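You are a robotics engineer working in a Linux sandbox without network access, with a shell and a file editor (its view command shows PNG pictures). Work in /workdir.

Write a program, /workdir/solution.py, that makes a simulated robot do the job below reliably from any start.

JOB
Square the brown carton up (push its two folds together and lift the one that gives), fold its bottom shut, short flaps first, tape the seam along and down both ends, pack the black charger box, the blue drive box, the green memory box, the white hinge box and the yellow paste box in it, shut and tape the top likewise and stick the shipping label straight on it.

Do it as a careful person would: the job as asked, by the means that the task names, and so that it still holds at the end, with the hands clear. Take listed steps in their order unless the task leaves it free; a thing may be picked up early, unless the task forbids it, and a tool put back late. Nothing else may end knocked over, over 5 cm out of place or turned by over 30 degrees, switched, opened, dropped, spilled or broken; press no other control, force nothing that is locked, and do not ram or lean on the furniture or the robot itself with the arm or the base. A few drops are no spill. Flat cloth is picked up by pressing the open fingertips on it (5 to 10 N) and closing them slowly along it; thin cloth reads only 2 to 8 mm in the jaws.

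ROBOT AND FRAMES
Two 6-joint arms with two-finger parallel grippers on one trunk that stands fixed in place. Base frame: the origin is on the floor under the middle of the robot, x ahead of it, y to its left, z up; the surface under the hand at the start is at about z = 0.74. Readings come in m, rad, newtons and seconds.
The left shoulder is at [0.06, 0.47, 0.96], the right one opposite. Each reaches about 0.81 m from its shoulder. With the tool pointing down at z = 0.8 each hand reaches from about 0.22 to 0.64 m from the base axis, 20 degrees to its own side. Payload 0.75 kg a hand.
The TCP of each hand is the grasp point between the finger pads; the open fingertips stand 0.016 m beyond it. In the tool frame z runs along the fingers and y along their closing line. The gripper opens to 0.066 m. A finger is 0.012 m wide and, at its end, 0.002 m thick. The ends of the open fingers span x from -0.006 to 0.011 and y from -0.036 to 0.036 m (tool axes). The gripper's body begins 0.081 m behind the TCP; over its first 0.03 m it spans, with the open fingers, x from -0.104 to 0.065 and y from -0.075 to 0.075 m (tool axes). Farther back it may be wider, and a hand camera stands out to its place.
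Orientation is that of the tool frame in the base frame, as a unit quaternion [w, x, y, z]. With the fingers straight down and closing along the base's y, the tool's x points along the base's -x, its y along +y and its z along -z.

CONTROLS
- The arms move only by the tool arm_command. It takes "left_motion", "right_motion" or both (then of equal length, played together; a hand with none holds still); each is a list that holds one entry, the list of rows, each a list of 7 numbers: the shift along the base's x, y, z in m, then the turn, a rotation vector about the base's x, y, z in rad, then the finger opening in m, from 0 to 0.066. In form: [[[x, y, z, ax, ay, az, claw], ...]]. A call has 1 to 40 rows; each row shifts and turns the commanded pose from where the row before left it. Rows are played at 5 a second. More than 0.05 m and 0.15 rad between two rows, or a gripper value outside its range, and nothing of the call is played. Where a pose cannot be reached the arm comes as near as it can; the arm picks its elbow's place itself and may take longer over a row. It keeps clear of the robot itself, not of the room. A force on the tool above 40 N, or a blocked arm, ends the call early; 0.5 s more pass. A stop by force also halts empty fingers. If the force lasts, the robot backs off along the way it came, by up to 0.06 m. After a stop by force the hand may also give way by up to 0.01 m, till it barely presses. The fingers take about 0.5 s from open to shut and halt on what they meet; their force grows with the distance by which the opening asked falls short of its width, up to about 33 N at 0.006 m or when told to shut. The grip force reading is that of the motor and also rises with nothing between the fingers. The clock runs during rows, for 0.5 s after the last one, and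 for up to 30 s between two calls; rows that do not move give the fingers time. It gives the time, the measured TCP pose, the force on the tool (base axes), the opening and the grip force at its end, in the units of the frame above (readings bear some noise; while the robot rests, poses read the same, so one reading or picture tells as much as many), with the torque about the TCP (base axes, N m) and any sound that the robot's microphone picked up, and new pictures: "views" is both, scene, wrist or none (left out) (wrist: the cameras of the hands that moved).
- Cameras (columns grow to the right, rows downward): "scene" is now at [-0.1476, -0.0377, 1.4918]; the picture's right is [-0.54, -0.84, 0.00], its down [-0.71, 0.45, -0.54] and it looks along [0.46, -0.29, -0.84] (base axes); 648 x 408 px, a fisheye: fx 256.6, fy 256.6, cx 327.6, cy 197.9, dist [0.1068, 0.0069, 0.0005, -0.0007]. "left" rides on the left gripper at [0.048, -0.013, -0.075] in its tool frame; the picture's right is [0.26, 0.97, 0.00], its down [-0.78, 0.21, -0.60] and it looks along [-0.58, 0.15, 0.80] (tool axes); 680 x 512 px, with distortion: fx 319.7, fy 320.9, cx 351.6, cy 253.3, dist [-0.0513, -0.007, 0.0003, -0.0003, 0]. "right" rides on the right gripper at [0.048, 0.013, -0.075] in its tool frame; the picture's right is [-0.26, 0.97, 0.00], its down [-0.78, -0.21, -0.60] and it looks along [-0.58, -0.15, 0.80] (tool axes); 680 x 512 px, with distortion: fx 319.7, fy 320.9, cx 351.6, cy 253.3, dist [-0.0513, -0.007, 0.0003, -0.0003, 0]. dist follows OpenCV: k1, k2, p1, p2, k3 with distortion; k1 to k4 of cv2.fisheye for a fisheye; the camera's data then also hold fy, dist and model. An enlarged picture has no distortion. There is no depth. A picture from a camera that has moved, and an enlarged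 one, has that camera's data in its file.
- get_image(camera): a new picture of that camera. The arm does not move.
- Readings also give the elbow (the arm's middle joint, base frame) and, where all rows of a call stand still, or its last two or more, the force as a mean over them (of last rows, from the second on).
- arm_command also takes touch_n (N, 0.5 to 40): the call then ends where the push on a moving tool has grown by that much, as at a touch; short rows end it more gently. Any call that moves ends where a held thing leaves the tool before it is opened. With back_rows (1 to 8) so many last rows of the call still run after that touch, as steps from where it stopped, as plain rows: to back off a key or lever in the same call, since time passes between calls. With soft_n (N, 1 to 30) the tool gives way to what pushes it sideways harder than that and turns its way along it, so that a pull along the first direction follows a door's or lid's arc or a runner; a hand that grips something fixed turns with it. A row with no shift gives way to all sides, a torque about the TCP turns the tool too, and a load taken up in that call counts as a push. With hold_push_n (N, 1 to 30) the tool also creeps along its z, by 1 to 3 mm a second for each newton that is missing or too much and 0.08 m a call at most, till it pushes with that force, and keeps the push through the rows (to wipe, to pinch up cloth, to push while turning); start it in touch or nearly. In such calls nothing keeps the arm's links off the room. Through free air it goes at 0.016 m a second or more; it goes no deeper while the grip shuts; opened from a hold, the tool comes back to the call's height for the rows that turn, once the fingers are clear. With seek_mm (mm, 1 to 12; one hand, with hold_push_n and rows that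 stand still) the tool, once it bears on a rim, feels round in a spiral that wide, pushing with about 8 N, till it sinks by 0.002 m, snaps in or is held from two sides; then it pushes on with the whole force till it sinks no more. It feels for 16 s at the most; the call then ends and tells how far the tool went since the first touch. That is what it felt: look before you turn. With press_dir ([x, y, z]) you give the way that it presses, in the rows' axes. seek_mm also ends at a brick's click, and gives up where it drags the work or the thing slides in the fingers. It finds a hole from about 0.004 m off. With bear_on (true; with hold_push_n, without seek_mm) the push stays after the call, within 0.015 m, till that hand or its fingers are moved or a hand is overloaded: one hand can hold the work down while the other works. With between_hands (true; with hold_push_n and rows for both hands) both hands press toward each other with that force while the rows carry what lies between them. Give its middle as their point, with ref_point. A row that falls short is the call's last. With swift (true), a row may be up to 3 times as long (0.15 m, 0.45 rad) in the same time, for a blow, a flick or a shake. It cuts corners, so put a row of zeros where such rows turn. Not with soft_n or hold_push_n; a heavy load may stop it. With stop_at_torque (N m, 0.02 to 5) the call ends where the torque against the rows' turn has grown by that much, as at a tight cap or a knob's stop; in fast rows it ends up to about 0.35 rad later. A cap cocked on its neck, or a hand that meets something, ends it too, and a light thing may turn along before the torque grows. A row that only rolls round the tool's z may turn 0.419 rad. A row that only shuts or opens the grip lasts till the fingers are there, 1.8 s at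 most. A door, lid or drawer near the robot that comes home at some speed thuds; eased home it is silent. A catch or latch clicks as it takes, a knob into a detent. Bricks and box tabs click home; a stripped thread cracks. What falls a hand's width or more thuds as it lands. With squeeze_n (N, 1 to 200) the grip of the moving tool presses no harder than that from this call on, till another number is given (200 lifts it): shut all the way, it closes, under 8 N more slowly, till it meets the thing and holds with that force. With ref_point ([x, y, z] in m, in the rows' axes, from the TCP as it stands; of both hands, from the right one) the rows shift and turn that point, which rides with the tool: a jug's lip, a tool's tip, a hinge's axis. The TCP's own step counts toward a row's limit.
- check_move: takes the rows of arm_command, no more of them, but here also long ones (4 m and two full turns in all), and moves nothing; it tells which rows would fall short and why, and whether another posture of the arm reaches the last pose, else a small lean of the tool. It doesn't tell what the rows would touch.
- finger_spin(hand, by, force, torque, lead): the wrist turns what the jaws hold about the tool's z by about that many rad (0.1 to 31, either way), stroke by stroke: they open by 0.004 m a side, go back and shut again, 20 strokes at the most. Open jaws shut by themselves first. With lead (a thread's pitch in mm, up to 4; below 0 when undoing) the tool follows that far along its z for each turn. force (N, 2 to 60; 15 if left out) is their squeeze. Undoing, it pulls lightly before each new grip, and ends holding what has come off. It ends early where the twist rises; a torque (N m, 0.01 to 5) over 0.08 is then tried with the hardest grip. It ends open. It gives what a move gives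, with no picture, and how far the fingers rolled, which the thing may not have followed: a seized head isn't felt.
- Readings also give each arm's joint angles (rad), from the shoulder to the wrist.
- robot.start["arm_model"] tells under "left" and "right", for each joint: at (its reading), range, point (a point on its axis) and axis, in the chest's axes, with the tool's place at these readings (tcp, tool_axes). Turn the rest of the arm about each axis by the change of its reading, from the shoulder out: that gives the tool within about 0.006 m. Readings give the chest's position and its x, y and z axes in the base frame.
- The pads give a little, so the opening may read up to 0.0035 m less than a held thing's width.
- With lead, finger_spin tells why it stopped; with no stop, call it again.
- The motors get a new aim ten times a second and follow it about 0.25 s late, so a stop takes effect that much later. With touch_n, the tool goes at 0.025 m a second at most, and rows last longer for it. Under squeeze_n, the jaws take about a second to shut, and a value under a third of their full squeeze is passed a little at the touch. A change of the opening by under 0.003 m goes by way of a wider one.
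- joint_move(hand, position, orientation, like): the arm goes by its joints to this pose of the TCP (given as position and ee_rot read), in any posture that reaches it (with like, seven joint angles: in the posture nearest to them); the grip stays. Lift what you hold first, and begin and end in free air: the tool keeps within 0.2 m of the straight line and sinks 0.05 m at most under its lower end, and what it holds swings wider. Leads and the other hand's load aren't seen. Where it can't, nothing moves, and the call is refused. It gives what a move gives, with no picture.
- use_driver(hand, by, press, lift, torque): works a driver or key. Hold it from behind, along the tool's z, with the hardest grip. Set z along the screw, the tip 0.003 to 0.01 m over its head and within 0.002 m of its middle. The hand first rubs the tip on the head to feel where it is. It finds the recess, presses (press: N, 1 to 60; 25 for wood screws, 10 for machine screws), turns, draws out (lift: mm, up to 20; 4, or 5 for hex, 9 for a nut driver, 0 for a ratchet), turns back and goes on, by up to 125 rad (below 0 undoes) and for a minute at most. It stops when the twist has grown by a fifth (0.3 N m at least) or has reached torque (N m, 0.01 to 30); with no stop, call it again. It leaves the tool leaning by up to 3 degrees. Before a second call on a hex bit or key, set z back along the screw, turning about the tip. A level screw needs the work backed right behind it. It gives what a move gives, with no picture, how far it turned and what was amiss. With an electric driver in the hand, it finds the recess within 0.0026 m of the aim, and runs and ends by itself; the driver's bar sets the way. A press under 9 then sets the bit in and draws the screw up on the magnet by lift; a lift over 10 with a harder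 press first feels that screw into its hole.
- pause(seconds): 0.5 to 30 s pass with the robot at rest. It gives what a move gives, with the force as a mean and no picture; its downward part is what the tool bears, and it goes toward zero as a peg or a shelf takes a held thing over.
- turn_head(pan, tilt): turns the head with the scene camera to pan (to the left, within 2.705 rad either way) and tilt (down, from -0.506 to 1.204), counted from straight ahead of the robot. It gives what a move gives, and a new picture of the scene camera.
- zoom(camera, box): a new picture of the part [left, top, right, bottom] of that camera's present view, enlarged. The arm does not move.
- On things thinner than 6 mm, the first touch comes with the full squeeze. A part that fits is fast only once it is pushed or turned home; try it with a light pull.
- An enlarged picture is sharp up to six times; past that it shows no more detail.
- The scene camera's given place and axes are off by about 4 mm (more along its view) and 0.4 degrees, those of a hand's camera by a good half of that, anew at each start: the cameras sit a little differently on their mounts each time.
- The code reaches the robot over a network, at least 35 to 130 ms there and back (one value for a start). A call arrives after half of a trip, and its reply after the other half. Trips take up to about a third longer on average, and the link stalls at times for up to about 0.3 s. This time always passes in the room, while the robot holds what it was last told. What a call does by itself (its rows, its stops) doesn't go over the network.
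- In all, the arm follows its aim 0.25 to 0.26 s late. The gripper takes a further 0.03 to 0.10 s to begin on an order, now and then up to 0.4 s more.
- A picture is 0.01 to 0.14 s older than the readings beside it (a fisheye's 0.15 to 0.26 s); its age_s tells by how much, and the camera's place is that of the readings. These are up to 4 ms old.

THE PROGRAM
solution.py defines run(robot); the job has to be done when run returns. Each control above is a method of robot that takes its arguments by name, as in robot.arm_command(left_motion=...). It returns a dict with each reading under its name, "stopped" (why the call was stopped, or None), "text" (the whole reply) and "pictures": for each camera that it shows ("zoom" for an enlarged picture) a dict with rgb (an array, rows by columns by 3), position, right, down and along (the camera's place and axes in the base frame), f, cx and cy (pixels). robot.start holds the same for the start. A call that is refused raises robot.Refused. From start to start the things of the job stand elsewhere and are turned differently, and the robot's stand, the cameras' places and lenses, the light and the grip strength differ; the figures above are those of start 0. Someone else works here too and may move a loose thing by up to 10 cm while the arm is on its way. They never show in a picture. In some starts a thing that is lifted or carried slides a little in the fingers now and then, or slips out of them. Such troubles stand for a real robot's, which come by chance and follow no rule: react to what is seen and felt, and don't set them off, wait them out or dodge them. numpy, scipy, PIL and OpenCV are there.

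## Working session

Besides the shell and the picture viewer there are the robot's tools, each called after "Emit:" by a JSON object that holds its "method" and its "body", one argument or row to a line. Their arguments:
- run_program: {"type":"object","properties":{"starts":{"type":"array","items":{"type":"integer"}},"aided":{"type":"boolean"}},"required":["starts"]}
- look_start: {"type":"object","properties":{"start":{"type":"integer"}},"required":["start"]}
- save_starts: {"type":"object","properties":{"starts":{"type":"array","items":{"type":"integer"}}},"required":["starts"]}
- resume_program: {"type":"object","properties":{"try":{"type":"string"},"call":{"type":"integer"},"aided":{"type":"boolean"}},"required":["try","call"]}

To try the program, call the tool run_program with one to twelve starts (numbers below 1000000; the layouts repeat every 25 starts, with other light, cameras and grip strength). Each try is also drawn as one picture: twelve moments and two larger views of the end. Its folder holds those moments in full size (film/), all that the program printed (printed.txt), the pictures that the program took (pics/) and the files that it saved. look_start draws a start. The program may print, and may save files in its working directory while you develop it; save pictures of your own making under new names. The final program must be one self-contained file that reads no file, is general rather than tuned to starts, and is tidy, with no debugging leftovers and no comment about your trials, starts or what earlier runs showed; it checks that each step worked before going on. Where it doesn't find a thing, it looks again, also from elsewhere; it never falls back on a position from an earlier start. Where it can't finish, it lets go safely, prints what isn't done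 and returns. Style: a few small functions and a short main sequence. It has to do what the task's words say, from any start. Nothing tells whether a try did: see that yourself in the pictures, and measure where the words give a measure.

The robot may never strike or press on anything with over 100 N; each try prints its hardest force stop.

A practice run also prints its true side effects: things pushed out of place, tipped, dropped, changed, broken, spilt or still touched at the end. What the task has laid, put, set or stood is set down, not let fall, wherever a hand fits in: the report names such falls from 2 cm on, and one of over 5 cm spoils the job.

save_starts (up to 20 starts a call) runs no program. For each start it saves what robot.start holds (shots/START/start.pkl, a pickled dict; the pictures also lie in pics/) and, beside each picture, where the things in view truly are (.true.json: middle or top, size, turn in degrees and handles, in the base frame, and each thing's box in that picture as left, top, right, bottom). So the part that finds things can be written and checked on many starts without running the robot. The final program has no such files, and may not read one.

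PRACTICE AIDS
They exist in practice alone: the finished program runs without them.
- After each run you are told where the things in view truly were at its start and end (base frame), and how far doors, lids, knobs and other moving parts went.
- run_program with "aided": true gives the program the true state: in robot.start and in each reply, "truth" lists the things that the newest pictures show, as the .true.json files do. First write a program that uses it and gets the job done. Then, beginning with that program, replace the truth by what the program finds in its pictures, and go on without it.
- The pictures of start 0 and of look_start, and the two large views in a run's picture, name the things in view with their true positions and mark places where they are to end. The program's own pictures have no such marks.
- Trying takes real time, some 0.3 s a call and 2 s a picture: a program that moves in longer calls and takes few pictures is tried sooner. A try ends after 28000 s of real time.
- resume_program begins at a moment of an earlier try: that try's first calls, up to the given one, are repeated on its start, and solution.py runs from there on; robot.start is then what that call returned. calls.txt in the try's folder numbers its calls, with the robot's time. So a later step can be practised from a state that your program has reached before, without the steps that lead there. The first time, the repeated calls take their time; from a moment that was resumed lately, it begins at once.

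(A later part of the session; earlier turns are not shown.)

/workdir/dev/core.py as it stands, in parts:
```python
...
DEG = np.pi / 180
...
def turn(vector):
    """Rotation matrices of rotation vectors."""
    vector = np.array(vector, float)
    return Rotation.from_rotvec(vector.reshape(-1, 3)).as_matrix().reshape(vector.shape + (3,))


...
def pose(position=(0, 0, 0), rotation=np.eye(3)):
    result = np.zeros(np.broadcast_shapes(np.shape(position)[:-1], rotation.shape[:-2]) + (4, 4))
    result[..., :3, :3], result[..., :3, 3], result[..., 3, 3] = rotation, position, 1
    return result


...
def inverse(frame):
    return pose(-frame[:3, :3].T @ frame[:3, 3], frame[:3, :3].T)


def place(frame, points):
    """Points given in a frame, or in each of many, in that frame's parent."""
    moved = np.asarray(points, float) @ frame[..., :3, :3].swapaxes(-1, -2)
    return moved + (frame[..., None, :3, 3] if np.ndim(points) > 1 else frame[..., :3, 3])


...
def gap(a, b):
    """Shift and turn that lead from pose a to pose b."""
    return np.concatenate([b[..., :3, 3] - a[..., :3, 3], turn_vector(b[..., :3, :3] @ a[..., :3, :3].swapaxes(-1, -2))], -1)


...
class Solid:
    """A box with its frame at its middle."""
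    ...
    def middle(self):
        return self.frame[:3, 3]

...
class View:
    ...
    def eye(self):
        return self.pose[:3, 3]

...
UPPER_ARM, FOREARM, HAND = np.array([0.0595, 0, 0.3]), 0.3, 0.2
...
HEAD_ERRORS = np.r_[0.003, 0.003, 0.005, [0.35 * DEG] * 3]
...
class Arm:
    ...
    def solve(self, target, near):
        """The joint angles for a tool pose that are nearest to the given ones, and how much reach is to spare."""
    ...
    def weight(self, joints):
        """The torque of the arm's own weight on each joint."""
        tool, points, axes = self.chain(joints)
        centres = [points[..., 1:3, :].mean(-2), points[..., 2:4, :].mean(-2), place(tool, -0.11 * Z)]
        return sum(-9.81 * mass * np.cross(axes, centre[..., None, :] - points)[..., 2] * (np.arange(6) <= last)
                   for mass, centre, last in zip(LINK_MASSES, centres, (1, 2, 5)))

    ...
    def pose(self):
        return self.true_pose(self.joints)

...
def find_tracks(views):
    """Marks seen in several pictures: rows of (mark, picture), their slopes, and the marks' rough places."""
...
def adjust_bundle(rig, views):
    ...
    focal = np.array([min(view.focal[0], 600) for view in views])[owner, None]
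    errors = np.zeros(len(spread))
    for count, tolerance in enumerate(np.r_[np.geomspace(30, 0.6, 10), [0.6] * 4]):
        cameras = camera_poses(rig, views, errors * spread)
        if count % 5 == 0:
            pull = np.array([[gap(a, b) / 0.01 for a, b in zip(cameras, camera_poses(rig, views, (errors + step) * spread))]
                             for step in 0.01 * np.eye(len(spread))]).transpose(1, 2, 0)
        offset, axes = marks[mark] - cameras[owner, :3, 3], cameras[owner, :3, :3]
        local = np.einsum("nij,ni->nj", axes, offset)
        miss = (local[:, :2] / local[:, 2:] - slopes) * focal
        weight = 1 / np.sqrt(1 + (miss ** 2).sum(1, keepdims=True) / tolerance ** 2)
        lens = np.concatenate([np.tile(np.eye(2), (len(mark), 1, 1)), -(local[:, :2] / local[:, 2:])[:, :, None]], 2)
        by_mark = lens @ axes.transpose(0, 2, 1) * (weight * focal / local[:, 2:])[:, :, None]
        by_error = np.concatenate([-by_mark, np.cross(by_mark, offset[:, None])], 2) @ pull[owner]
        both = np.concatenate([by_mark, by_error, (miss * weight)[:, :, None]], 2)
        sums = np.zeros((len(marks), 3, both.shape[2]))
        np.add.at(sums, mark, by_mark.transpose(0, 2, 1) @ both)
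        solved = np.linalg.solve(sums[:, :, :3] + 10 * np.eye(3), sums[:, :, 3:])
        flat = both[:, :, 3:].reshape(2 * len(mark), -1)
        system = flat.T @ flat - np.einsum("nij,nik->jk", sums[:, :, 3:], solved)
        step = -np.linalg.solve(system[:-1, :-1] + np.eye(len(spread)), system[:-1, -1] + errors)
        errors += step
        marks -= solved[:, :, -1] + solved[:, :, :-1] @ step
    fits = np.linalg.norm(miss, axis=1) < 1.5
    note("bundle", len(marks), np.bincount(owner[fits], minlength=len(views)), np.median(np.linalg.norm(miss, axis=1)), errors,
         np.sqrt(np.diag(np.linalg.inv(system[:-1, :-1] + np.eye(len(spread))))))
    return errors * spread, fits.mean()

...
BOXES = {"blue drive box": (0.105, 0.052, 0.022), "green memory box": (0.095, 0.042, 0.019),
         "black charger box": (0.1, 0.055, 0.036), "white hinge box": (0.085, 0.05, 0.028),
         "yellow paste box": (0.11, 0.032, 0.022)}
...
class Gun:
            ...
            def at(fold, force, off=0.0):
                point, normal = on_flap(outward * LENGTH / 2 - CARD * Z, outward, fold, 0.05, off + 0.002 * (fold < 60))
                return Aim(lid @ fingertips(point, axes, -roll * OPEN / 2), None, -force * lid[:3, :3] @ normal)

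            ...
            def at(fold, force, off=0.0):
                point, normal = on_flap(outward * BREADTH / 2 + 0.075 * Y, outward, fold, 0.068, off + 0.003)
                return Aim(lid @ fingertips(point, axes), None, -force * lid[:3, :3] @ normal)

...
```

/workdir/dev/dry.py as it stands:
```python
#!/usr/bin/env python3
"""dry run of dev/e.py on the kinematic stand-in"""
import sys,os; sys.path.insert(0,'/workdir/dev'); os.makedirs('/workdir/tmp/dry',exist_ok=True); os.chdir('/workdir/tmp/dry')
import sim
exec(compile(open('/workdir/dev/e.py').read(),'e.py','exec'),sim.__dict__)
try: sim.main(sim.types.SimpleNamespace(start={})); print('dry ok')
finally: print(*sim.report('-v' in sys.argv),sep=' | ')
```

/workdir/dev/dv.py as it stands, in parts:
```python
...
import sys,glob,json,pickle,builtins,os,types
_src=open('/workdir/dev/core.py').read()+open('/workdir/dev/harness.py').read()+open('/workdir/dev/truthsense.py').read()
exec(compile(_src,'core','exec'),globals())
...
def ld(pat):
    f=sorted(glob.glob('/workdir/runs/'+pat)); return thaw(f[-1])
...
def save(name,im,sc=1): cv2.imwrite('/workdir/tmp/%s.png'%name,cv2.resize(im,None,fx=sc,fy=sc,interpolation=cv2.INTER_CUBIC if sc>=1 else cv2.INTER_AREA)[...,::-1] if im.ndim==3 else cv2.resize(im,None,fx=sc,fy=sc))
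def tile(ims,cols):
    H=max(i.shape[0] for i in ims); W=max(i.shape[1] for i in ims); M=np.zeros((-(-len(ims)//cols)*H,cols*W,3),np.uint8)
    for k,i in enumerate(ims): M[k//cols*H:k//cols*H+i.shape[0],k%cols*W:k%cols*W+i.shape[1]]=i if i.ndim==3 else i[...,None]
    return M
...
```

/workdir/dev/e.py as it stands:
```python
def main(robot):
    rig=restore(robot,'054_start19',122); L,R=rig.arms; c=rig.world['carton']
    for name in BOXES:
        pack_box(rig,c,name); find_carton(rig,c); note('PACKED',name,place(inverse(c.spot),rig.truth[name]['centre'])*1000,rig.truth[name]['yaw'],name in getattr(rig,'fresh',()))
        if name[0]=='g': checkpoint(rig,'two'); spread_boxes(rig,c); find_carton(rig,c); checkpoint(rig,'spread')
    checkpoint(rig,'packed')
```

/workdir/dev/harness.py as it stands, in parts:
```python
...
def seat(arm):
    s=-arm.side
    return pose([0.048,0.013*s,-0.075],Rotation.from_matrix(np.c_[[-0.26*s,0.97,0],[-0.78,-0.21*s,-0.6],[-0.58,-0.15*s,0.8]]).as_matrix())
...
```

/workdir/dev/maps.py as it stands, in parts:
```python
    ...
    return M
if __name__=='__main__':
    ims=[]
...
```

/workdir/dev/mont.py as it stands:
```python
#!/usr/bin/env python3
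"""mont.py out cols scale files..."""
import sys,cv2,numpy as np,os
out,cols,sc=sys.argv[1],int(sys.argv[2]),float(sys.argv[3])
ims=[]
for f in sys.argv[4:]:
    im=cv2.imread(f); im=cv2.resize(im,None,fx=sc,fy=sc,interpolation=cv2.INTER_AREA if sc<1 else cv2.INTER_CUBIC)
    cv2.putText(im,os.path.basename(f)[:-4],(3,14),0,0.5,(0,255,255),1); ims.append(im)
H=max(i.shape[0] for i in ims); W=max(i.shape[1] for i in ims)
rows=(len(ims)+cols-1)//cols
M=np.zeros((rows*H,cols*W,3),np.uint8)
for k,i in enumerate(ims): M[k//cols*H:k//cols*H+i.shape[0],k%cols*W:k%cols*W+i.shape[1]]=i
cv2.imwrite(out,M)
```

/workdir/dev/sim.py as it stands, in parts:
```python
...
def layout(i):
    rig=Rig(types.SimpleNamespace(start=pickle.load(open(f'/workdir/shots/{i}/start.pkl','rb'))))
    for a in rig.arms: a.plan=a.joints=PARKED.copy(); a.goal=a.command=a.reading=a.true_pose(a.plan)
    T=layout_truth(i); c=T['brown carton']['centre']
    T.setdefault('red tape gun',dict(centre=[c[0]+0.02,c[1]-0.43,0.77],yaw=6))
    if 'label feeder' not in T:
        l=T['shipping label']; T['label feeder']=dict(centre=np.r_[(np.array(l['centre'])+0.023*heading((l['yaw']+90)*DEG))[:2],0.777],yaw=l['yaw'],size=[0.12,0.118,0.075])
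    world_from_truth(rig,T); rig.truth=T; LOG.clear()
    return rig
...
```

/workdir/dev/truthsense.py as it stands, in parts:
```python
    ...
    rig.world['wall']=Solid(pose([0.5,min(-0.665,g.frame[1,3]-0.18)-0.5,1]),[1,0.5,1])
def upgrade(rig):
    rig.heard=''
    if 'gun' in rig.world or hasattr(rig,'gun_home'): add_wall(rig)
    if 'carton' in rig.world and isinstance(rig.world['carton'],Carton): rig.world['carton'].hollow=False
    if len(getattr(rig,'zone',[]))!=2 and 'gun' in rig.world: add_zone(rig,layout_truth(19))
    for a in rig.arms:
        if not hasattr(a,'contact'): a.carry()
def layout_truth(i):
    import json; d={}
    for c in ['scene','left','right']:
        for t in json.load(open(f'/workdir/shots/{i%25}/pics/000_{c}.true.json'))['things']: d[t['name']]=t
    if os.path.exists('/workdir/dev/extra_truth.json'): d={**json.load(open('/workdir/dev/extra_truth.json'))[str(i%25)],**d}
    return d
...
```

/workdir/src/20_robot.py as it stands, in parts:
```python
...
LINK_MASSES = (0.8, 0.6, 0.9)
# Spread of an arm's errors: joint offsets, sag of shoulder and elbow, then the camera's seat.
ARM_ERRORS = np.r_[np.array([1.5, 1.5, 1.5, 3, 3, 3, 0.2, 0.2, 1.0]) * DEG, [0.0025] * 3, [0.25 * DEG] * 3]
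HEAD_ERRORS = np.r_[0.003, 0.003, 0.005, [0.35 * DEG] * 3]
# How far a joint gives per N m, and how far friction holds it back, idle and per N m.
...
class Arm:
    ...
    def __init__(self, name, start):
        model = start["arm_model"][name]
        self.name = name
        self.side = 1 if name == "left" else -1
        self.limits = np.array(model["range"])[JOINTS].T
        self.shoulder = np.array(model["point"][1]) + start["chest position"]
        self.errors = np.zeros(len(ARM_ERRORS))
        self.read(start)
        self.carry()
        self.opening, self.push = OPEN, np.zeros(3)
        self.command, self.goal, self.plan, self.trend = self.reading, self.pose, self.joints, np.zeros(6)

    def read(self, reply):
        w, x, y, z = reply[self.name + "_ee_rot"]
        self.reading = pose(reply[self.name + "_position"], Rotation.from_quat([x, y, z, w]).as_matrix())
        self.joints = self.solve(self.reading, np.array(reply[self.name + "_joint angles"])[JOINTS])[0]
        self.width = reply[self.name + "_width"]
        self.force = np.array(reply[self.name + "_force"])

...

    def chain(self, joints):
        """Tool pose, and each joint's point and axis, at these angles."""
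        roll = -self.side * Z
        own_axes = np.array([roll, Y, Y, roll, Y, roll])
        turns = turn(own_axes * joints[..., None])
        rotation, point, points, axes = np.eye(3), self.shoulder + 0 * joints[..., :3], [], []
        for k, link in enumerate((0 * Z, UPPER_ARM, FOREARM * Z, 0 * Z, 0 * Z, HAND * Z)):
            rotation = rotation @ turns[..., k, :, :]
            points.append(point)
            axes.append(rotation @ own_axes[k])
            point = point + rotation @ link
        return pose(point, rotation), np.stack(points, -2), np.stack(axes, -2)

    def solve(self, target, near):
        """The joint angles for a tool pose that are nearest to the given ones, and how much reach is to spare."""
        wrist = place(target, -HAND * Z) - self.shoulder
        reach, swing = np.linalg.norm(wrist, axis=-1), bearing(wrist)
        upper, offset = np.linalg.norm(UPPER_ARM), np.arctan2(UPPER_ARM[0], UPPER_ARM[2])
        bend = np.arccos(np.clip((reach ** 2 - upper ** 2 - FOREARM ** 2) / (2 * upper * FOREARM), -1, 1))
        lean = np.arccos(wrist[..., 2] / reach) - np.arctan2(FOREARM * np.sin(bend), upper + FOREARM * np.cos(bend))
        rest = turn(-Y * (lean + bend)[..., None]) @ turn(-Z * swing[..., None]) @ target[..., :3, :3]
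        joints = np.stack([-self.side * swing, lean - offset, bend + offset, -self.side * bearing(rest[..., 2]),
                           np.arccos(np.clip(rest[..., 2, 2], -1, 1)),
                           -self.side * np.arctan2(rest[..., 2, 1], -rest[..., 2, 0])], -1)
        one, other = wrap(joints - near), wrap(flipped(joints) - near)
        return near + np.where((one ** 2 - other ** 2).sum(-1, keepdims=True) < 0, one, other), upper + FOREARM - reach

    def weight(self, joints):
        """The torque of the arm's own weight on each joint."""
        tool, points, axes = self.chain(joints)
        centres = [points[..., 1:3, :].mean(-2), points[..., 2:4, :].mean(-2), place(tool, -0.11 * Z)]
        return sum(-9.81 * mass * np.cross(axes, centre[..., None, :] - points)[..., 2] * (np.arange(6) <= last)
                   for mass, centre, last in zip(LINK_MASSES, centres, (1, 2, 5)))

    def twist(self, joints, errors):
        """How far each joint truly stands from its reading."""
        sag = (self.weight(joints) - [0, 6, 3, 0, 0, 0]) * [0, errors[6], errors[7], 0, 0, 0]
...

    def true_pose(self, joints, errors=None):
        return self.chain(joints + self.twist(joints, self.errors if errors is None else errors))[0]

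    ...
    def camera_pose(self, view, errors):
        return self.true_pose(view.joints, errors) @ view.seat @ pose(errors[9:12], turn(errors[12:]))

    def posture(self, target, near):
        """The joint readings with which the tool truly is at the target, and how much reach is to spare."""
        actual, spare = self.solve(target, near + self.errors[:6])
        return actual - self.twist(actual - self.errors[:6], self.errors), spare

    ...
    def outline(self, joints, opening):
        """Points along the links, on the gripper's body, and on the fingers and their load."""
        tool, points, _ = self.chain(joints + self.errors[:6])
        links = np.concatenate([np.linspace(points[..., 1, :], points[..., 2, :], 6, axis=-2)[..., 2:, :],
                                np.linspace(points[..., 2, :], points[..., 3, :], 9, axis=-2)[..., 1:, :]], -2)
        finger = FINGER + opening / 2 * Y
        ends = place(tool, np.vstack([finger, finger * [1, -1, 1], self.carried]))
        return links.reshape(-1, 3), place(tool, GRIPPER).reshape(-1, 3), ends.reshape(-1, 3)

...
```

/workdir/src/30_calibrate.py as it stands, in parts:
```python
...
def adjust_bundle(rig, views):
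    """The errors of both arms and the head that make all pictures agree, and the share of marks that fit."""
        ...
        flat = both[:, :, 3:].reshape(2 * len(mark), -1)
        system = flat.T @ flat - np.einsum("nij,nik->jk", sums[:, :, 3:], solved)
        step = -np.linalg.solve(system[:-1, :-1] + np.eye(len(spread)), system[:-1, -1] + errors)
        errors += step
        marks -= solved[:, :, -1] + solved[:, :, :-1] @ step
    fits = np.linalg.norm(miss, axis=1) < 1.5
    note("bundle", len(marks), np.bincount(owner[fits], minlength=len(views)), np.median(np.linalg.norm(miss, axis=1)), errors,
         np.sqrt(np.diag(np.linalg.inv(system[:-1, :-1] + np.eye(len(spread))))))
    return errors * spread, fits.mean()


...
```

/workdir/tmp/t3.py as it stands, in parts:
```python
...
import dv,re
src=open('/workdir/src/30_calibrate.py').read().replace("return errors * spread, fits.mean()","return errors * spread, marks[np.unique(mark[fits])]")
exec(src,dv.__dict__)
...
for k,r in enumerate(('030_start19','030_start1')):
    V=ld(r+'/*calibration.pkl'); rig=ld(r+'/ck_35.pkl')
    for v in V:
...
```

View /workdir/tmp/a.png

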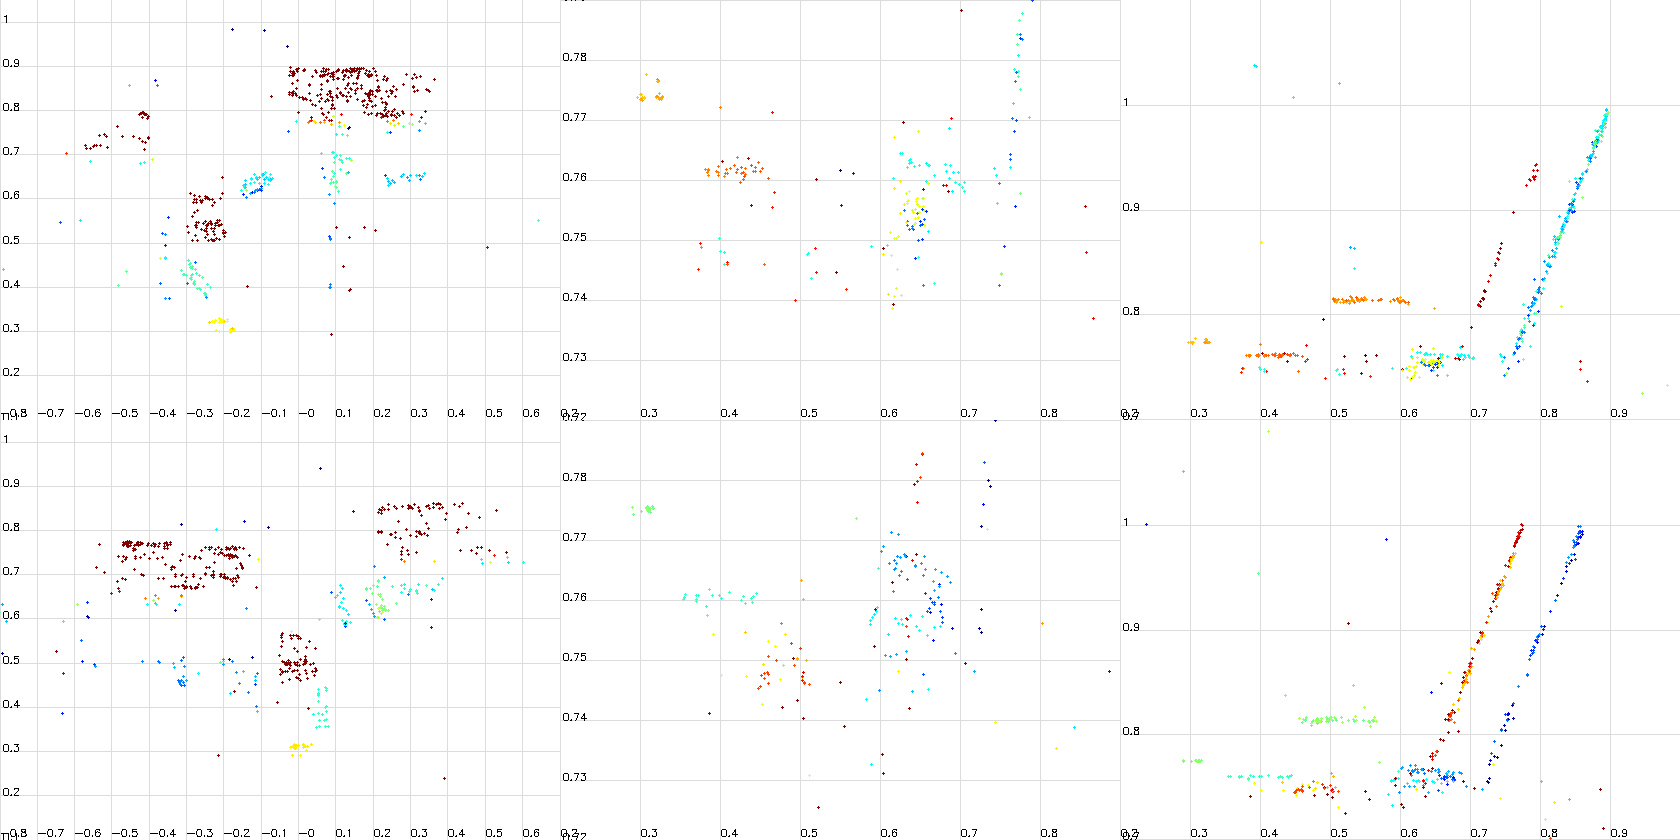

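```bash
cd /workdir; ls runs/*/*calibration.pkl; cat > dev/calx.py <<'E'
"""extended calibration experiments"""
import sys; sys.path.insert(0,'/workdir/dev')
from dv import *
import dv
GROUPS={'off':np.array([1.5,1.5,1.5,3,3,3])*DEG,'sag':np.array([0,.2,.2,0,0,0])*DEG,'scale2':np.array([0,1.,0,0,0,0])*DEG,'seatp':np.full(3,.0025),'seatr':np.full(3,.25*DEG),
 'basep':np.full(3,.003),'baser':np.array([.4,.4,0])*DEG,'len':np.full(4,.002),'scale':np.array([.5,0,.5,.5,.5,.5])*DEG,'wsag':np.array([0,0,0,.5,.5,0])*DEG,'lash':np.full(6,.15*DEG),'glash':np.array([0,0,0,.2,.2,.2])*DEG,'sin':np.full(12,.3*DEG),'axis':np.full(10,.2*DEG),'free':None,'focal':np.array([.004])}
def campose(v,p):
    a=v.arm; q=v.joints; g=lambda k,n=6:p.get(k,np.zeros(n)); w=v.w
    tw=g('off')+(w-[0,6,3,0,0,0])*(g('sag')+g('wsag'))+q*(g('scale2')+g('scale'))+g('lash')*v.dir+g('glash')*np.tanh(w/0.03)+g('sin',12)[:6]*np.sin(q)+g('sin',12)[6:]*np.cos(q)
    q=q+tw; roll=-a.side*Z; own=np.array([roll,Y,Y,roll,Y,roll]); T=turn(own*q[:,None]); L=g('len',4)
    R=turn(g('baser',3)); P=a.shoulder+g('basep',3); ax=g('axis',10)
    for k,link in enumerate((0*Z,UPPER_ARM+[L[3],0,L[0]],(FOREARM+L[1])*Z,0*Z,0*Z,(HAND+L[2])*Z)):
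        if k and 'axis' in p: R=R@turn(ax[2*k-2]*X+ax[2*k-1]*np.cross(own[k],X))
        R=R@T[k]; P=P+R@link
    return pose(P,R)@v.seat@pose(g('seatp',3),turn(g('seatr',3)))
def load(r):
    V=ld(r+'/*calibration.pkl'); last={}
    for v in V:
        if v.arm: v.w=v.arm.weight(v.joints); v.dir=np.sign(v.joints-last.get(v.arm.name,v.joints)); last[v.arm.name]=v.joints
    return V,find_tracks(V)
def bundle(V,tracks,groups,heights=None,its=16):
    rows,slopes,marks=tracks; marks=marks.copy(); mark,owner=rows.T
    gs=[g for g in groups if g not in('free',)]; sp=np.concatenate([GROUPS[g] for g in gs]); n=len(sp); spread=np.r_[sp,sp,HEAD_ERRORS,[.004]*('hfocal' in groups)]
    def split(e): return dict(zip(gs,np.split(e,np.cumsum([len(GROUPS[g]) for g in gs])[:-1])))
    def cams(e):
        P={1:split(e[:n]),-1:split(e[n:2*n])}; h=e[2*n:]
        return np.array([campose(v,P[v.arm.side]) if v.arm else v.told@pose(h[:3],turn(h[3:6])) for v in V])
    focal=np.array([min(v.focal[0],600) for v in V])[owner,None]; errors=np.zeros(len(spread))
    fi=np.cumsum([0]+[len(GROUPS[g]) for g in gs])[gs.index('focal')] if 'focal' in gs else None
    fcol=np.array([(fi if v.arm.side>0 else fi+n) if v.arm and fi is not None else -1 for v in V])[owner]
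    for count,tol in enumerate(np.r_[np.geomspace(30,.6,10),[.6]*(its-10)]):
        C=cams(errors*spread)
        if count%5==0: pull=np.array([gap(C,cams((errors+s)*spread))/.01 for s in .01*np.eye(len(spread))]).transpose(1,2,0)
        off,axes=marks[mark]-C[owner,:3,3],C[owner,:3,:3]; local=np.einsum('nij,ni->nj',axes,off)
        fs=np.where(fcol>=0,(errors*spread)[fcol],0)[:,None]
        miss=(local[:,:2]/local[:,2:]-slopes*(1+fs))*focal; w=1/np.sqrt(1+(miss**2).sum(1,keepdims=True)/tol**2)
        lens=np.concatenate([np.tile(np.eye(2),(len(mark),1,1)),-(local[:,:2]/local[:,2:])[:,:,None]],2)
        bm=lens@axes.transpose(0,2,1)*(w*focal/local[:,2:])[:,:,None]; be=np.concatenate([-bm,np.cross(bm,off[:,None])],2)@pull[owner]
        k=np.flatnonzero(fcol>=0); be[k,:,fcol[k]]+=(-slopes*focal*w*.004)[k]
        both=np.concatenate([bm,be,(miss*w)[:,:,None]],2)/SIG
        sums=np.zeros((len(marks),3,both.shape[2])); np.add.at(sums,mark,both[:,:,:3].transpose(0,2,1)@both)
        if heights is not None and count>=8:
            h=heights(marks); k=np.isfinite(h); r=(marks[k,2]-h[k])/.001; ww=1/(1+(r/(3 if count<12 else 1))**2); sums[k,2,2]+=ww/.001**2; sums[k,2,-1]+=ww*r/.001
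        solved=np.linalg.solve(sums[:,:,:3]+10*np.eye(3),sums[:,:,3:]); flat=both[:,:,3:].reshape(2*len(mark),-1)
        S=flat.T@flat-np.einsum('nij,nik->jk',sums[:,:,3:],solved); H=S[:-1,:-1]+np.eye(len(spread))
        step=-np.linalg.solve(H,S[:-1,-1]+errors); errors+=step; marks-=solved[:,:,-1]+solved[:,:,:-1]@step
    m2=(miss**2).sum(1); cost=(np.log1p(np.minimum(m2,9)/.36)*.36).sum()/SIG**2
    return dict(cost=cost,prior=errors@errors,logdet=np.linalg.slogdet(H)[1],marks=marks[np.unique(mark[m2<2])],L=split(errors[:n]),R=split(errors[n:2*n]),head=errors[2*n:],C=cams(errors*spread),med=np.sqrt(np.median(m2)))
SIG=0.4
def tops(T):
    S=[(Solid(pose(t['centre'],turn(Z*t['yaw']*DEG)),np.array(t['size'])/2)) for k,t in T.items() if k in BOXES or k=='shipping label']
    def heights(M):
        h=np.full(len(M),np.nan)
        for s in S:
            l=place(inverse(s.frame),M); h[(np.abs(l[:,:2])<s.half[:2]-.004).all(1)&(np.abs(l[:,2]-s.half[2])<.014)]=s.middle[2]+s.half[2]
        return h
    return heights
def herr(M,T):
    h=tops(T)(M); return [round(np.median((M[:,2]-h)[np.isclose(h,z,atol=1e-4)])*1000,1) for z in np.unique(np.round(h[np.isfinite(h)],4))]
BASE=['off','sag','scale2','seatp','seatr']
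if __name__=='__main__':
    for r in sys.argv[1:]:
        V,tr=load(r); T=layout_truth(int(r.split('start')[1])); print(r)
        for ex in ([],['basep'],['baser'],['len'],['scale'],['wsag'],['lash'],['glash'],['sin'],['axis'],['focal']):
            b=bundle(V,tr,BASE+ex); print('%8s %6.0f %5.0f ev %6.0f'%(''.join(ex),b['cost'],b['prior'],b['cost']+b['prior']+b['logdet']),*herr(b['marks'],T),'|',*[np.round(b[s][ex[0]],1) for s in 'LR' if ex and len(b[s][ex[0]])<7])
E
(python3 dev/calx.py 030_start19 > tmp/o1 2>&1 & python3 dev/calx.py 030_start1 > tmp/o2 2>&1; wait); cat tmp/o1 tmp/o2
```

```text
runs/006_start0/032_calibration.pkl
runs/006_start18/032_calibration.pkl
runs/007_start19/032_calibration.pkl
runs/026_start1/034_calibration.pkl
runs/026_start19/034_calibration.pkl
runs/030_start1/034_calibration.pkl
runs/030_start19/034_calibration.pkl
030_start19
           4838    24 ev   5148 -2.9 -0.9 -5.9 -2.1 -0.9 |
   basep   3912    43 ev   4253 -0.5 -3.5 1.4 -4.9 -1.4 | [ 0.4 -0.8 -2.8] [ 0.8 -0.4  3.3]
   baser   3312    27 ev   3649 0.6 -0.7 -2.0 -0.3 0.6 | [0.8 1.6 0. ] [-0.2 -1.8  0. ]
     len   4731    25 ev   5061 -3.2 -2.1 -7.0 -2.8 -1.4 | [0.2 1.  0.8 0.3] [1.  1.6 0.1 0.2]
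   scale   4080    33 ev   4471 -1.1 -1.0 -5.0 -2.6 -0.4 | [-0.1  0.  -0.2 -0.5 -0.2 -0.1] [0.3 0.  0.9 0.1 0.3 0.2]
    wsag   3801    35 ev   4150 -2.8 -2.3 -5.1 -2.6 -1.7 | [0.  0.  0.  1.3 1.5 0. ] [ 0.   0.   0.  -0.4 -0.1  0. ]
    lash   3912    48 ev   4325 1.0 0.9 0.2 -0.3 2.0 | [-0.2 -1.4  0.2 -0.1 -0.8 -0.3] [ 0.1 -0.9  0.2 -0.9  0.6  0.4]
   glash   4242    41 ev   4598 -1.9 -0.5 -5.4 -2.2 -0.9 | [0.  0.  0.  0.9 0.9 0. ] [ 0.   0.   0.  -0.4 -0.   0. ]
     sin   3722    71 ev   4183 -3.3 -0.8 -5.9 -4.0 -2.3 |
    axis   3970    69 ev   4394 -1.2 -1.9 -1.9 -3.0 -0.3 |
   focal   4697    41 ev   5031 -1.3 -0.4 -5.2 -1.0 -0.2 | [-3.4] [-1.]
030_start1
           3257    21 ev   3565 -2.0 -1.7 -2.1 -0.6 -0.8 |
   basep   3117    18 ev   3433 -3.0 -2.7 -3.5 -1.6 -1.7 | [0.2 1.1 0.7] [-1.1 -0.4 -0.5]
   baser   3082    19 ev   3407 1.2 1.0 1.7 1.1 2.3 | [-0.7 -1.1  0. ] [ 0.2 -0.6  0. ]
     len   3176    20 ev   3502 -2.2 -1.8 -2.4 -1.1 -1.2 | [-0.6 -0.2  0.3 -0.2] [-0.5 -0.4  0.3  0. ]
   scale   3141    22 ev   3523 -2.9 -2.2 -2.9 -1.4 -1.4 | [ 0.1  0.  -0.   0.1 -0.2 -0. ] [ 0.   0.  -0.1 -0.1 -0.1 -0.1]
    wsag   3212    20 ev   3543 -1.4 -1.2 -1.5 -0.1 -0.1 | [ 0.   0.   0.  -0.3 -0.1  0. ] [ 0.   0.   0.   0.  -0.1  0. ]
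    lash   3118    21 ev   3505 -2.4 -1.8 -2.4 -0.5 -0.9 | [ 0.3  0.2  0.1  0.   0.2 -0.1] [ 0.2 -0.   0.   0.2 -0.2  0. ]
   glash   3228    22 ev   3564 -2.0 -1.6 -2.1 -0.5 -0.6 | [ 0.   0.   0.  -0.1 -0.1  0. ] [0.  0.  0.  0.1 0.  0. ]
     sin   3012    31 ev   3436 -1.6 -1.3 -1.5 -0.2 -0.4 |
    axis   3033    24 ev   3414 -2.5 -1.8 -2.1 -0.2 -1.0 |
   focal   3240    23 ev   3557 -1.8 -1.7 -1.9 -0.7 -0.8 | [0.9] [-0.7]
```

```bash
cd /workdir; cat > tmp/t4.py <<'E'
import sys; sys.path.insert(0,'/workdir/dev')
from calx import *
for r in sys.argv[1:]:
    V,tr=load(r); T=layout_truth(int(r.split('start')[1])); print(r); b0=None
    for ex in ([],['basep'],['len'],['scale'],['wsag'],['lash'],['glash'],['sin'],['axis'],['focal'],['len','axis','basep','wsag']):
        b=bundle(V,tr,BASE+['baser']+ex); ev=b['cost']+b['prior']+b['logdet']; b0=b0 or ev
        print('%8s %5.0f ev %5.0f'%(''.join(ex),b['prior'],ev-b0),*herr(b['marks'],T),'|',*[np.round(b[s][(ex+['baser'])[0]],1) for s in 'LR' if len(b[s][(ex+['baser'])[0]])<7])
E
(python3 tmp/t4.py 030_start19 006_start0 > tmp/o1 2>&1 & python3 tmp/t4.py 030_start1 006_start18 > tmp/o2 2>&1; wait); cat tmp/o1 tmp/o2 | cut -c1-140
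```

```text
030_start19
            27 ev     0 0.6 -0.7 -2.0 -0.3 0.6 | [0.8 1.6 0. ] [-0.2 -1.8  0. ]
   basep    27 ev  -133 -1.0 -2.1 -2.9 -1.7 -1.2 | [ 0.1 -1.3 -0.6] [-0.2  1.  -0.1]
     len    34 ev  -165 -1.2 -2.4 -3.5 -1.9 -0.8 | [0.9 1.6 1.1 0.1] [1.1 1.8 0.2 0.3]
   scale    30 ev   -59 0.1 -0.9 -3.0 -0.7 0.3 | [ 0.2  0.   0.2  0.2 -0.   0.1] [0.  0.  0.5 0.  0.1 0. ]
    wsag    30 ev   -86 0.7 -0.3 -2.0 0.2 1.2 | [ 0.   0.   0.  -0.4  0.1  0. ] [ 0.   0.   0.  -0.   0.4  0. ]
    lash    29 ev    -9 -0.6 -0.8 -2.7 -0.8 0.1 | [-0.1 -0.6  0.2  0.   0.  -0.1] [-0.1  0.2  0.  -0.  -0.  -0.2]
   glash    28 ev   -41 0.4 -0.6 -1.9 -0.0 1.0 | [ 0.   0.   0.  -0.2  0.   0. ] [ 0.   0.   0.  -0.1  0.2  0. ]
     sin    36 ev  -121 -1.3 -1.2 -4.0 -1.6 -0.7 |
    axis    30 ev   -54 0.4 -0.4 -1.7 -0.3 0.6 |
   focal    28 ev   -26 0.6 -0.8 -2.2 -0.4 0.5 | [-0.9] [-0.9]
lenaxisbasepwsag    29 ev  -182 -1.0 -2.2 -2.8 -1.7 -1.2 | [0.2 0.3 0.7 0.1] [-0.1  0.6 -0.3  0. ]
006_start0
Traceback (most recent call last):
  File "/workdir/tmp/t4.py", line 6, in <module>
    b=bundle(V,tr,BASE+['baser']+ex); ev=b['cost']+b['prior']+b['logdet']; b0=b0 or ev
  File "/workdir/dev/calx.py", line 32, in bundle
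    C=cams(errors*spread)
  File "/workdir/dev/calx.py", line 27, in cams
    return np.array([campose(v,P[v.arm.side]) if v.arm else v.told@pose(h[:3],turn(h[3:6])) for v in V])
                     ~~~~~~~^^^^^^^^^^^^^^^^^
  File "/workdir/dev/calx.py", line 15, in campose
    return pose(P,R)@v.seat@pose(g('seatp',3),turn(g('seatr',3)))
                     ^^^^^^
AttributeError: 'View' object has no attribute 'seat'
030_start1
            19 ev     0 1.2 1.0 1.7 1.1 2.3 | [-0.7 -1.1  0. ] [ 0.2 -0.6  0. ]
   basep    15 ev   -65 0.3 0.2 0.8 -0.1 0.8 | [ 0.2  0.8 -0.2] [-1.  -0.5  0.5]
     len    18 ev   -99 0.3 0.2 0.6 0.2 1.0 | [-0.8 -0.1  0.3 -0.3] [-0.3 -0.5  0.1  0.1]
   scale    18 ev   -27 0.6 0.6 1.0 0.4 1.4 | [ 0.   0.  -0.1 -0.  -0.2 -0.1] [ 0.1  0.  -0.2 -0.  -0.  -0. ]
    wsag    19 ev    20 1.3 1.0 1.8 1.1 2.4 | [0.  0.  0.  0.  0.2 0. ] [ 0.   0.   0.  -0.  -0.3  0. ]
    lash    17 ev   -33 0.5 0.6 0.9 1.0 1.8 | [ 0.3 -0.1  0.1  0.1  0.1 -0.2] [ 0.2 -0.1  0.   0.1 -0.   0.2]
   glash    20 ev     8 0.8 0.6 1.4 0.7 1.9 | [0.  0.  0.  0.1 0.1 0. ] [ 0.   0.   0.   0.  -0.1  0. ]
     sin    25 ev   -67 0.9 0.9 1.4 0.8 1.6 |
    axis    19 ev   -50 1.0 1.1 1.5 1.4 2.1 |
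   focal    20 ev    13 1.7 1.3 2.0 1.4 2.4 | [0.2] [-0.8]
lenaxisbasepwsag    16 ev   -88 0.4 0.5 0.7 0.5 0.9 | [-0.4  0.4  0.1 -0.2] [-0.2  0.2 -0.   0.1]
006_start18
Traceback (most recent call last):
  File "/workdir/tmp/t4.py", line 6, in <module>
    b=bundle(V,tr,BASE+['baser']+ex); ev=b['cost']+b['prior']+b['logdet']; b0=b0 or ev
  File "/workdir/dev/calx.py", line 32, in bundle
    C=cams(errors*spread)
  File "/workdir/dev/calx.py", line 27, in cams
    return np.array([campose(v,P[v.arm.side]) if v.arm else v.told@pose(h[:3],turn(h[3:6])) for v in V])
                     ~~~~~~~^^^^^^^^^^^^^^^^^
  File "/workdir/dev/calx.py", line 15, in campose
    return pose(P,R)@v.seat@pose(g('seatp',3),turn(g('seatr',3)))
                     ^^^^^^
AttributeError: 'View' object has no attribute 'seat'
```

```bash
cd /workdir; python3 - <<'E'
s=open('src/20_robot.py').read()
s=s.replace('''# Spread of an arm's errors: joint offsets, sag of shoulder and elbow, then the camera's seat.
ARM_ERRORS = np.r_[np.array([1.5, 1.5, 1.5, 3, 3, 3, 0.2, 0.2, 1.0]) * DEG, [0.0025] * 3, [0.25 * DEG] * 3]
''','''# Spread of an arm's errors: joint offsets, sag of shoulder and elbow, its mount, two links' lengths, the camera's seat.
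ARM_ERRORS = np.r_[np.array([1.5, 1.5, 1.5, 3, 3, 3, 0.15, 0.15, 0.5]) * DEG, [0.0015] * 3, 0.5 * DEG, 0.5 * DEG, 0.0015, 0.0015,
                   [0.0025] * 3, [0.25 * DEG] * 3]
AS_READ = 0 * ARM_ERRORS
''')
s=s.replace("self.errors = np.zeros(len(ARM_ERRORS))","self.errors = AS_READ")
s=s.replace('''    def chain(self, joints):
''','''    def build(self, errors):
        """The shoulder's frame, the upper arm and the forearm's length."""
        return pose(self.shoulder + errors[9:12], turn([*errors[12:14], 0])), UPPER_ARM + errors[14] * Z, FOREARM + errors[15]

    def chain(self, joints, errors=AS_READ):
''')
s=s.replace('''        rotation, point, points, axes = np.eye(3), self.shoulder + 0 * joints[..., :3], [], []
        for k, link in enumerate((0 * Z, UPPER_ARM, FOREARM * Z, 0 * Z, 0 * Z, HAND * Z)):''','''        mount, upper_arm, forearm = self.build(errors)
        rotation, point, points, axes = mount[:3, :3], mount[:3, 3] + 0 * joints[..., :3], [], []
        for k, link in enumerate((0 * Z, upper_arm, forearm * Z, 0 * Z, 0 * Z, HAND * Z)):''')
s=s.replace("def solve(self, target, near):","def solve(self, target, near, errors=AS_READ):")
s=s.replace('''        wrist = place(target, -HAND * Z) - self.shoulder
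''','''        mount, upper_arm, forearm = self.build(errors)
        target = inverse(mount) @ target
        wrist = place(target, -HAND * Z)
''')
a=s.index("        upper, offset = "); b=s.index("    def weight")
s=s[:a]+s[a:b].replace("UPPER_ARM","upper_arm").replace("FOREARM","forearm")+s[b:]
s=s.replace('''        return self.chain(joints + self.twist(joints, self.errors if errors is None else errors))[0]''','''        errors = self.errors if errors is None else errors
        return self.chain(joints + self.twist(joints, errors), errors)[0]''')
s=s.replace("pose(errors[9:12], turn(errors[12:]))","pose(errors[16:19], turn(errors[19:]))")
s=s.replace("self.solve(target, near + self.errors[:6])","self.solve(target, near + self.errors[:6], self.errors)")
s=s.replace("self.chain(joints + self.errors[:6])","self.chain(joints + self.errors[:6], self.errors)")
open('src/20_robot.py','w').write(s)
s=open('dev/truthsense.py').read()
s=s.replace('''def upgrade(rig):
''','''def upgrade(rig):
    if len(rig.left.errors)!=len(ARM_ERRORS):
        rig.left.errors,rig.right.errors,rig.head_errors=np.split(np.load('/workdir/dev/err19.npy'),[len(ARM_ERRORS),2*len(ARM_ERRORS)])
        for a in rig.arms: a.goal=a.true_pose(a.plan)
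''')
open('dev/truthsense.py','w').write(s)
E
python3 dev/build.py; python3 - <<'E'
import sys; sys.path.insert(0,'/workdir/dev')
from calx import *
import dv
exec(open('/workdir/src/30_calibrate.py').read().replace("return errors * spread, fits.mean()","return errors * spread, marks[np.unique(mark[fits])]"),dv.__dict__); dv.note=lambda *a:0
for r in ('030_start1','030_start19'):
    V=ld(r+'/*calibration.pkl'); rig=ld(r+'/ck_35.pkl'); e,M=dv.adjust_bundle(rig,V); print(herr(M,layout_truth(int(r[9:]))),np.round(e/np.r_[ARM_ERRORS,ARM_ERRORS,HEAD_ERRORS],1))
np.save('/workdir/dev/err19.npy',e)
E
python3 dev/build.py dev/e.py && python3 dev/dry.py | cut -c1-100
```

```text
[np.float64(0.7), np.float64(0.5), np.float64(1.2), np.float64(0.3), np.float64(1.2)] [-0.8 -0.   0.5  0.9 -0.4  0.7  0.1  0.4  0.1  0.2  0.6 -0.2 -0.8 -0.8 -0.7  0.2 -0.2  0.   0.6  0.   0.2  0.1  0.6  0.4 -0.4 -0.4 -0.7 -0.2  0.1 -0.4 -0.2 -0.6 -0.5  0.4 -0.1 -0.4 -0.1 -0.3 -0.9
  0.7  0.5 -0.6  0.6  0.5  0.1 -0.3  1.5 -0.2 -1.7  0.2]
[np.float64(-1.3), np.float64(-2.3), np.float64(-3.7), np.float64(-1.6), np.float64(-1.2)] [ 0.9 -0.3 -0.1 -1.3  0.3 -0.6  0.5 -0.3 -0.6  0.1 -1.4 -0.4  0.6  1.5  0.2  1.  -0.5 -0.5  1.9 -0.3  0.4  0.4  0.9  0.5  0.1 -1.5  0.4 -1.   0.3  0.1 -0.1 -0.1  1.2 -0.  -0.3 -1.2  0.4  1.2  0.8
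 -0.  -0.3 -0.1  0.7  0.3 -0.4 -0.6 -1.   0.6 -1.2  0.4]
dry ok
plan_inside l -11.56  reach@0% | plan_inside l -11.56  reach@0% | plan_inside l -9.71  reach@0% | pl
```

Emit:
{"method": "resume_program", "body": {
  "try": "054_start19",
  "call": 122,
  "aided": true
}}

```text
start 19: the program ran to its end; ended at 596 s after 98 calls; force stops 0; side effects: none; picture: runs/056_start19/film.png
truly, at the start (base frame, m): brown carton middle [0.46, -0.025, 0.742], turned -90.0 degrees; black charger box middle [0.313, 0.214, 0.758], turned -87.0 degrees; brown carton inside top [0.415, -0.025, 0.833], turned -90.0 degrees; blue drive box middle [0.425, 0.274, 0.751], turned 50.0 degrees; green memory box middle [0.642, 0.118, 0.749], turned -72.0 degrees; white hinge box middle [0.668, -0.095, 0.754], turned 164.0 degrees; yellow paste box middle [0.648, -0.287, 0.751], turned -82.0 degrees; shipping label middle [0.558, 0.25, 0.815], turned -90.0 degrees; brown carton back bottom flap middle [0.364, -0.205, 0.752], turned to 0.0 degrees (shut 90.0, open 0.0); label feeder middle [0.581, 0.25, 0.777], turned -90.0 degrees; brown carton back wall middle [0.46, -0.205, 0.752], turned to 178.0 degrees (shut 90.0, open 0.0); brown carton front bottom flap middle [0.364, -0.025, 0.742], turned to 0.0 degrees (shut 90.0, open 0.0); brown carton left bottom flap middle [0.368, 0.005, 0.749], turned to 0.0 degrees (shut 90.0, open 0.0); lithium cell middle [0.396, 0.393, 0.755], turned 90.0 degrees; lithium cell middle [0.434, 0.393, 0.755], turned -90.0 degrees; brown carton left wall middle [0.46, 0.005, 0.749], turned to 2.0 degrees (shut 90.0, open 0.0)
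truly, at the end (base frame, m): brown carton middle [0.447, -0.245, 0.792], turned -91.0 degrees; black charger box middle [0.366, -0.246, 0.762], turned 178.0 degrees; brown carton inside top [0.355, -0.243, 0.748], turned -91.0 degrees; blue drive box middle [0.37, -0.334, 0.758], turned 6.0 degrees; green memory box middle [0.373, -0.154, 0.757], turned 170.0 degrees; white hinge box middle [0.368, -0.244, 0.794], turned 178.0 degrees; yellow paste box middle [0.367, -0.246, 0.819], turned 179.0 degrees; shipping label middle [0.558, 0.25, 0.815], turned -90.0 degrees; brown carton right top flap middle [0.353, -0.367, 0.885], turned to 0.0 degrees (shut 90.0, open 0.0); brown carton right wall middle [0.353, -0.367, 0.792], turned to 88.3 degrees (shut 90.0, open 0.0); brown carton back top flap middle [0.264, -0.246, 0.889], turned to 0.9 degrees (shut 90.0, open 0.0); brown carton front top flap middle [0.446, -0.245, 0.889], turned to 1.0 degrees (shut 90.0, open 0.0); lithium cell middle [0.396, 0.477, 0.755], turned -90.0 degrees; lithium cell middle [0.434, 0.477, 0.755], turned -90.0 degrees; lithium cell middle [0.396, 0.393, 0.755], turned 90.0 degrees; red tape gun middle [0.462, -0.453, 0.769], turned 17.0 degrees
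truly, parts that move: brown carton back bottom flap turns from 90 (shut) to 0 (open) degrees: 0 at the start, 0 to 90.1 on the way, 90 at the end; brown carton back wall turns from 90 (shut) to 0 (open) degrees: 178 at the start, 91.6 to 178 on the way, 91.7 at the end; brown carton front bottom flap turns from 90 (shut) to 0 (open) degrees: 0 at the start, 0 to 90.1 on the way, 90.1 at the end; brown carton left bottom flap turns from 90 (shut) to 0 (open) degrees: 0 at the start, 0 to 89.9 on the way, 89.8 at the end; brown carton left wall turns from 90 (shut) to 0 (open) degrees: 2 at the start, 2 to 88.4 on the way, 88.3 at the end; brown carton right top flap turns from 90 (shut) to 0 (open) degrees: 0 at the start, 0 to 0 on the way, 0 at the end; brown carton right wall turns from 90 (shut) to 0 (open) degrees: 88.4 at the start, 88.3 to 88.4 on the way, 88.3 at the end; brown carton back top flap turns from 90 (shut) to 0 (open) degrees: 0.9 at the start, 0.9 to 0.9 on the way, 0.9 at the end
ck two 158
ck spread 166
ck packed 220
```

```bash
cd /workdir; d=$(ls -d runs/* | tail -1); grep -E "PACKED|off|stopp|Error|heard|not seen" $d/log.txt | cut -c1-150; dev/mont.py tmp/a.png 3 0.6 $d/s*carton*.png
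```

```text
[123] box off blue drive box [0. 0. 0.] 0.0
[129] box off blue drive box [5.182 4.123 0.   ] 0.0
[140] carton off [-1.011 -4.083] -0.5728 h -2.0 wall 88.4
[140] PACKED blue drive box [ 14.31  -28.041  18.   ] 0.0 True
[141] box off green memory box [0. 0. 0.] 0.0
[147] box off green memory box [14.03  13.192 -0.5  ] 1.0
[158] carton off [0. 0.] 0.0 h -2.0 wall 88.4
[158] PACKED green memory box [13.051 34.946 17.   ] 179.0 True
[166] carton off [0.001 2.843] 0.0 h -2.0 wall 88.3
[167] box off black charger box [0. 0. 0.] 0.0
[173] box off black charger box [1.788 7.986 0.   ] 9.0
[184] carton off [0. 0.] 0.0 h -2.0 wall 88.3
[184] PACKED black charger box [10.747  0.05  22.   ] 178.0 True
[185] box off white hinge box [0. 0. 0.] 0.0
[191] box off white hinge box [1.212 1.151 0.   ] 4.0
[202] carton off [0. 0.] 0.0 h -2.0 wall 88.3
[202] PACKED white hinge box [12.706  2.09  54.   ] 178.0 True
[203] box off yellow paste box [0. 0. 0.] 0.0
[209] box off yellow paste box [-1.242 -3.438  0.   ] 2.0
[220] carton off [0. 0.] 0.0 h -2.0 wall 88.3
[220] PACKED yellow paste box [11.746  0.07  79.   ] 179.0 True
```

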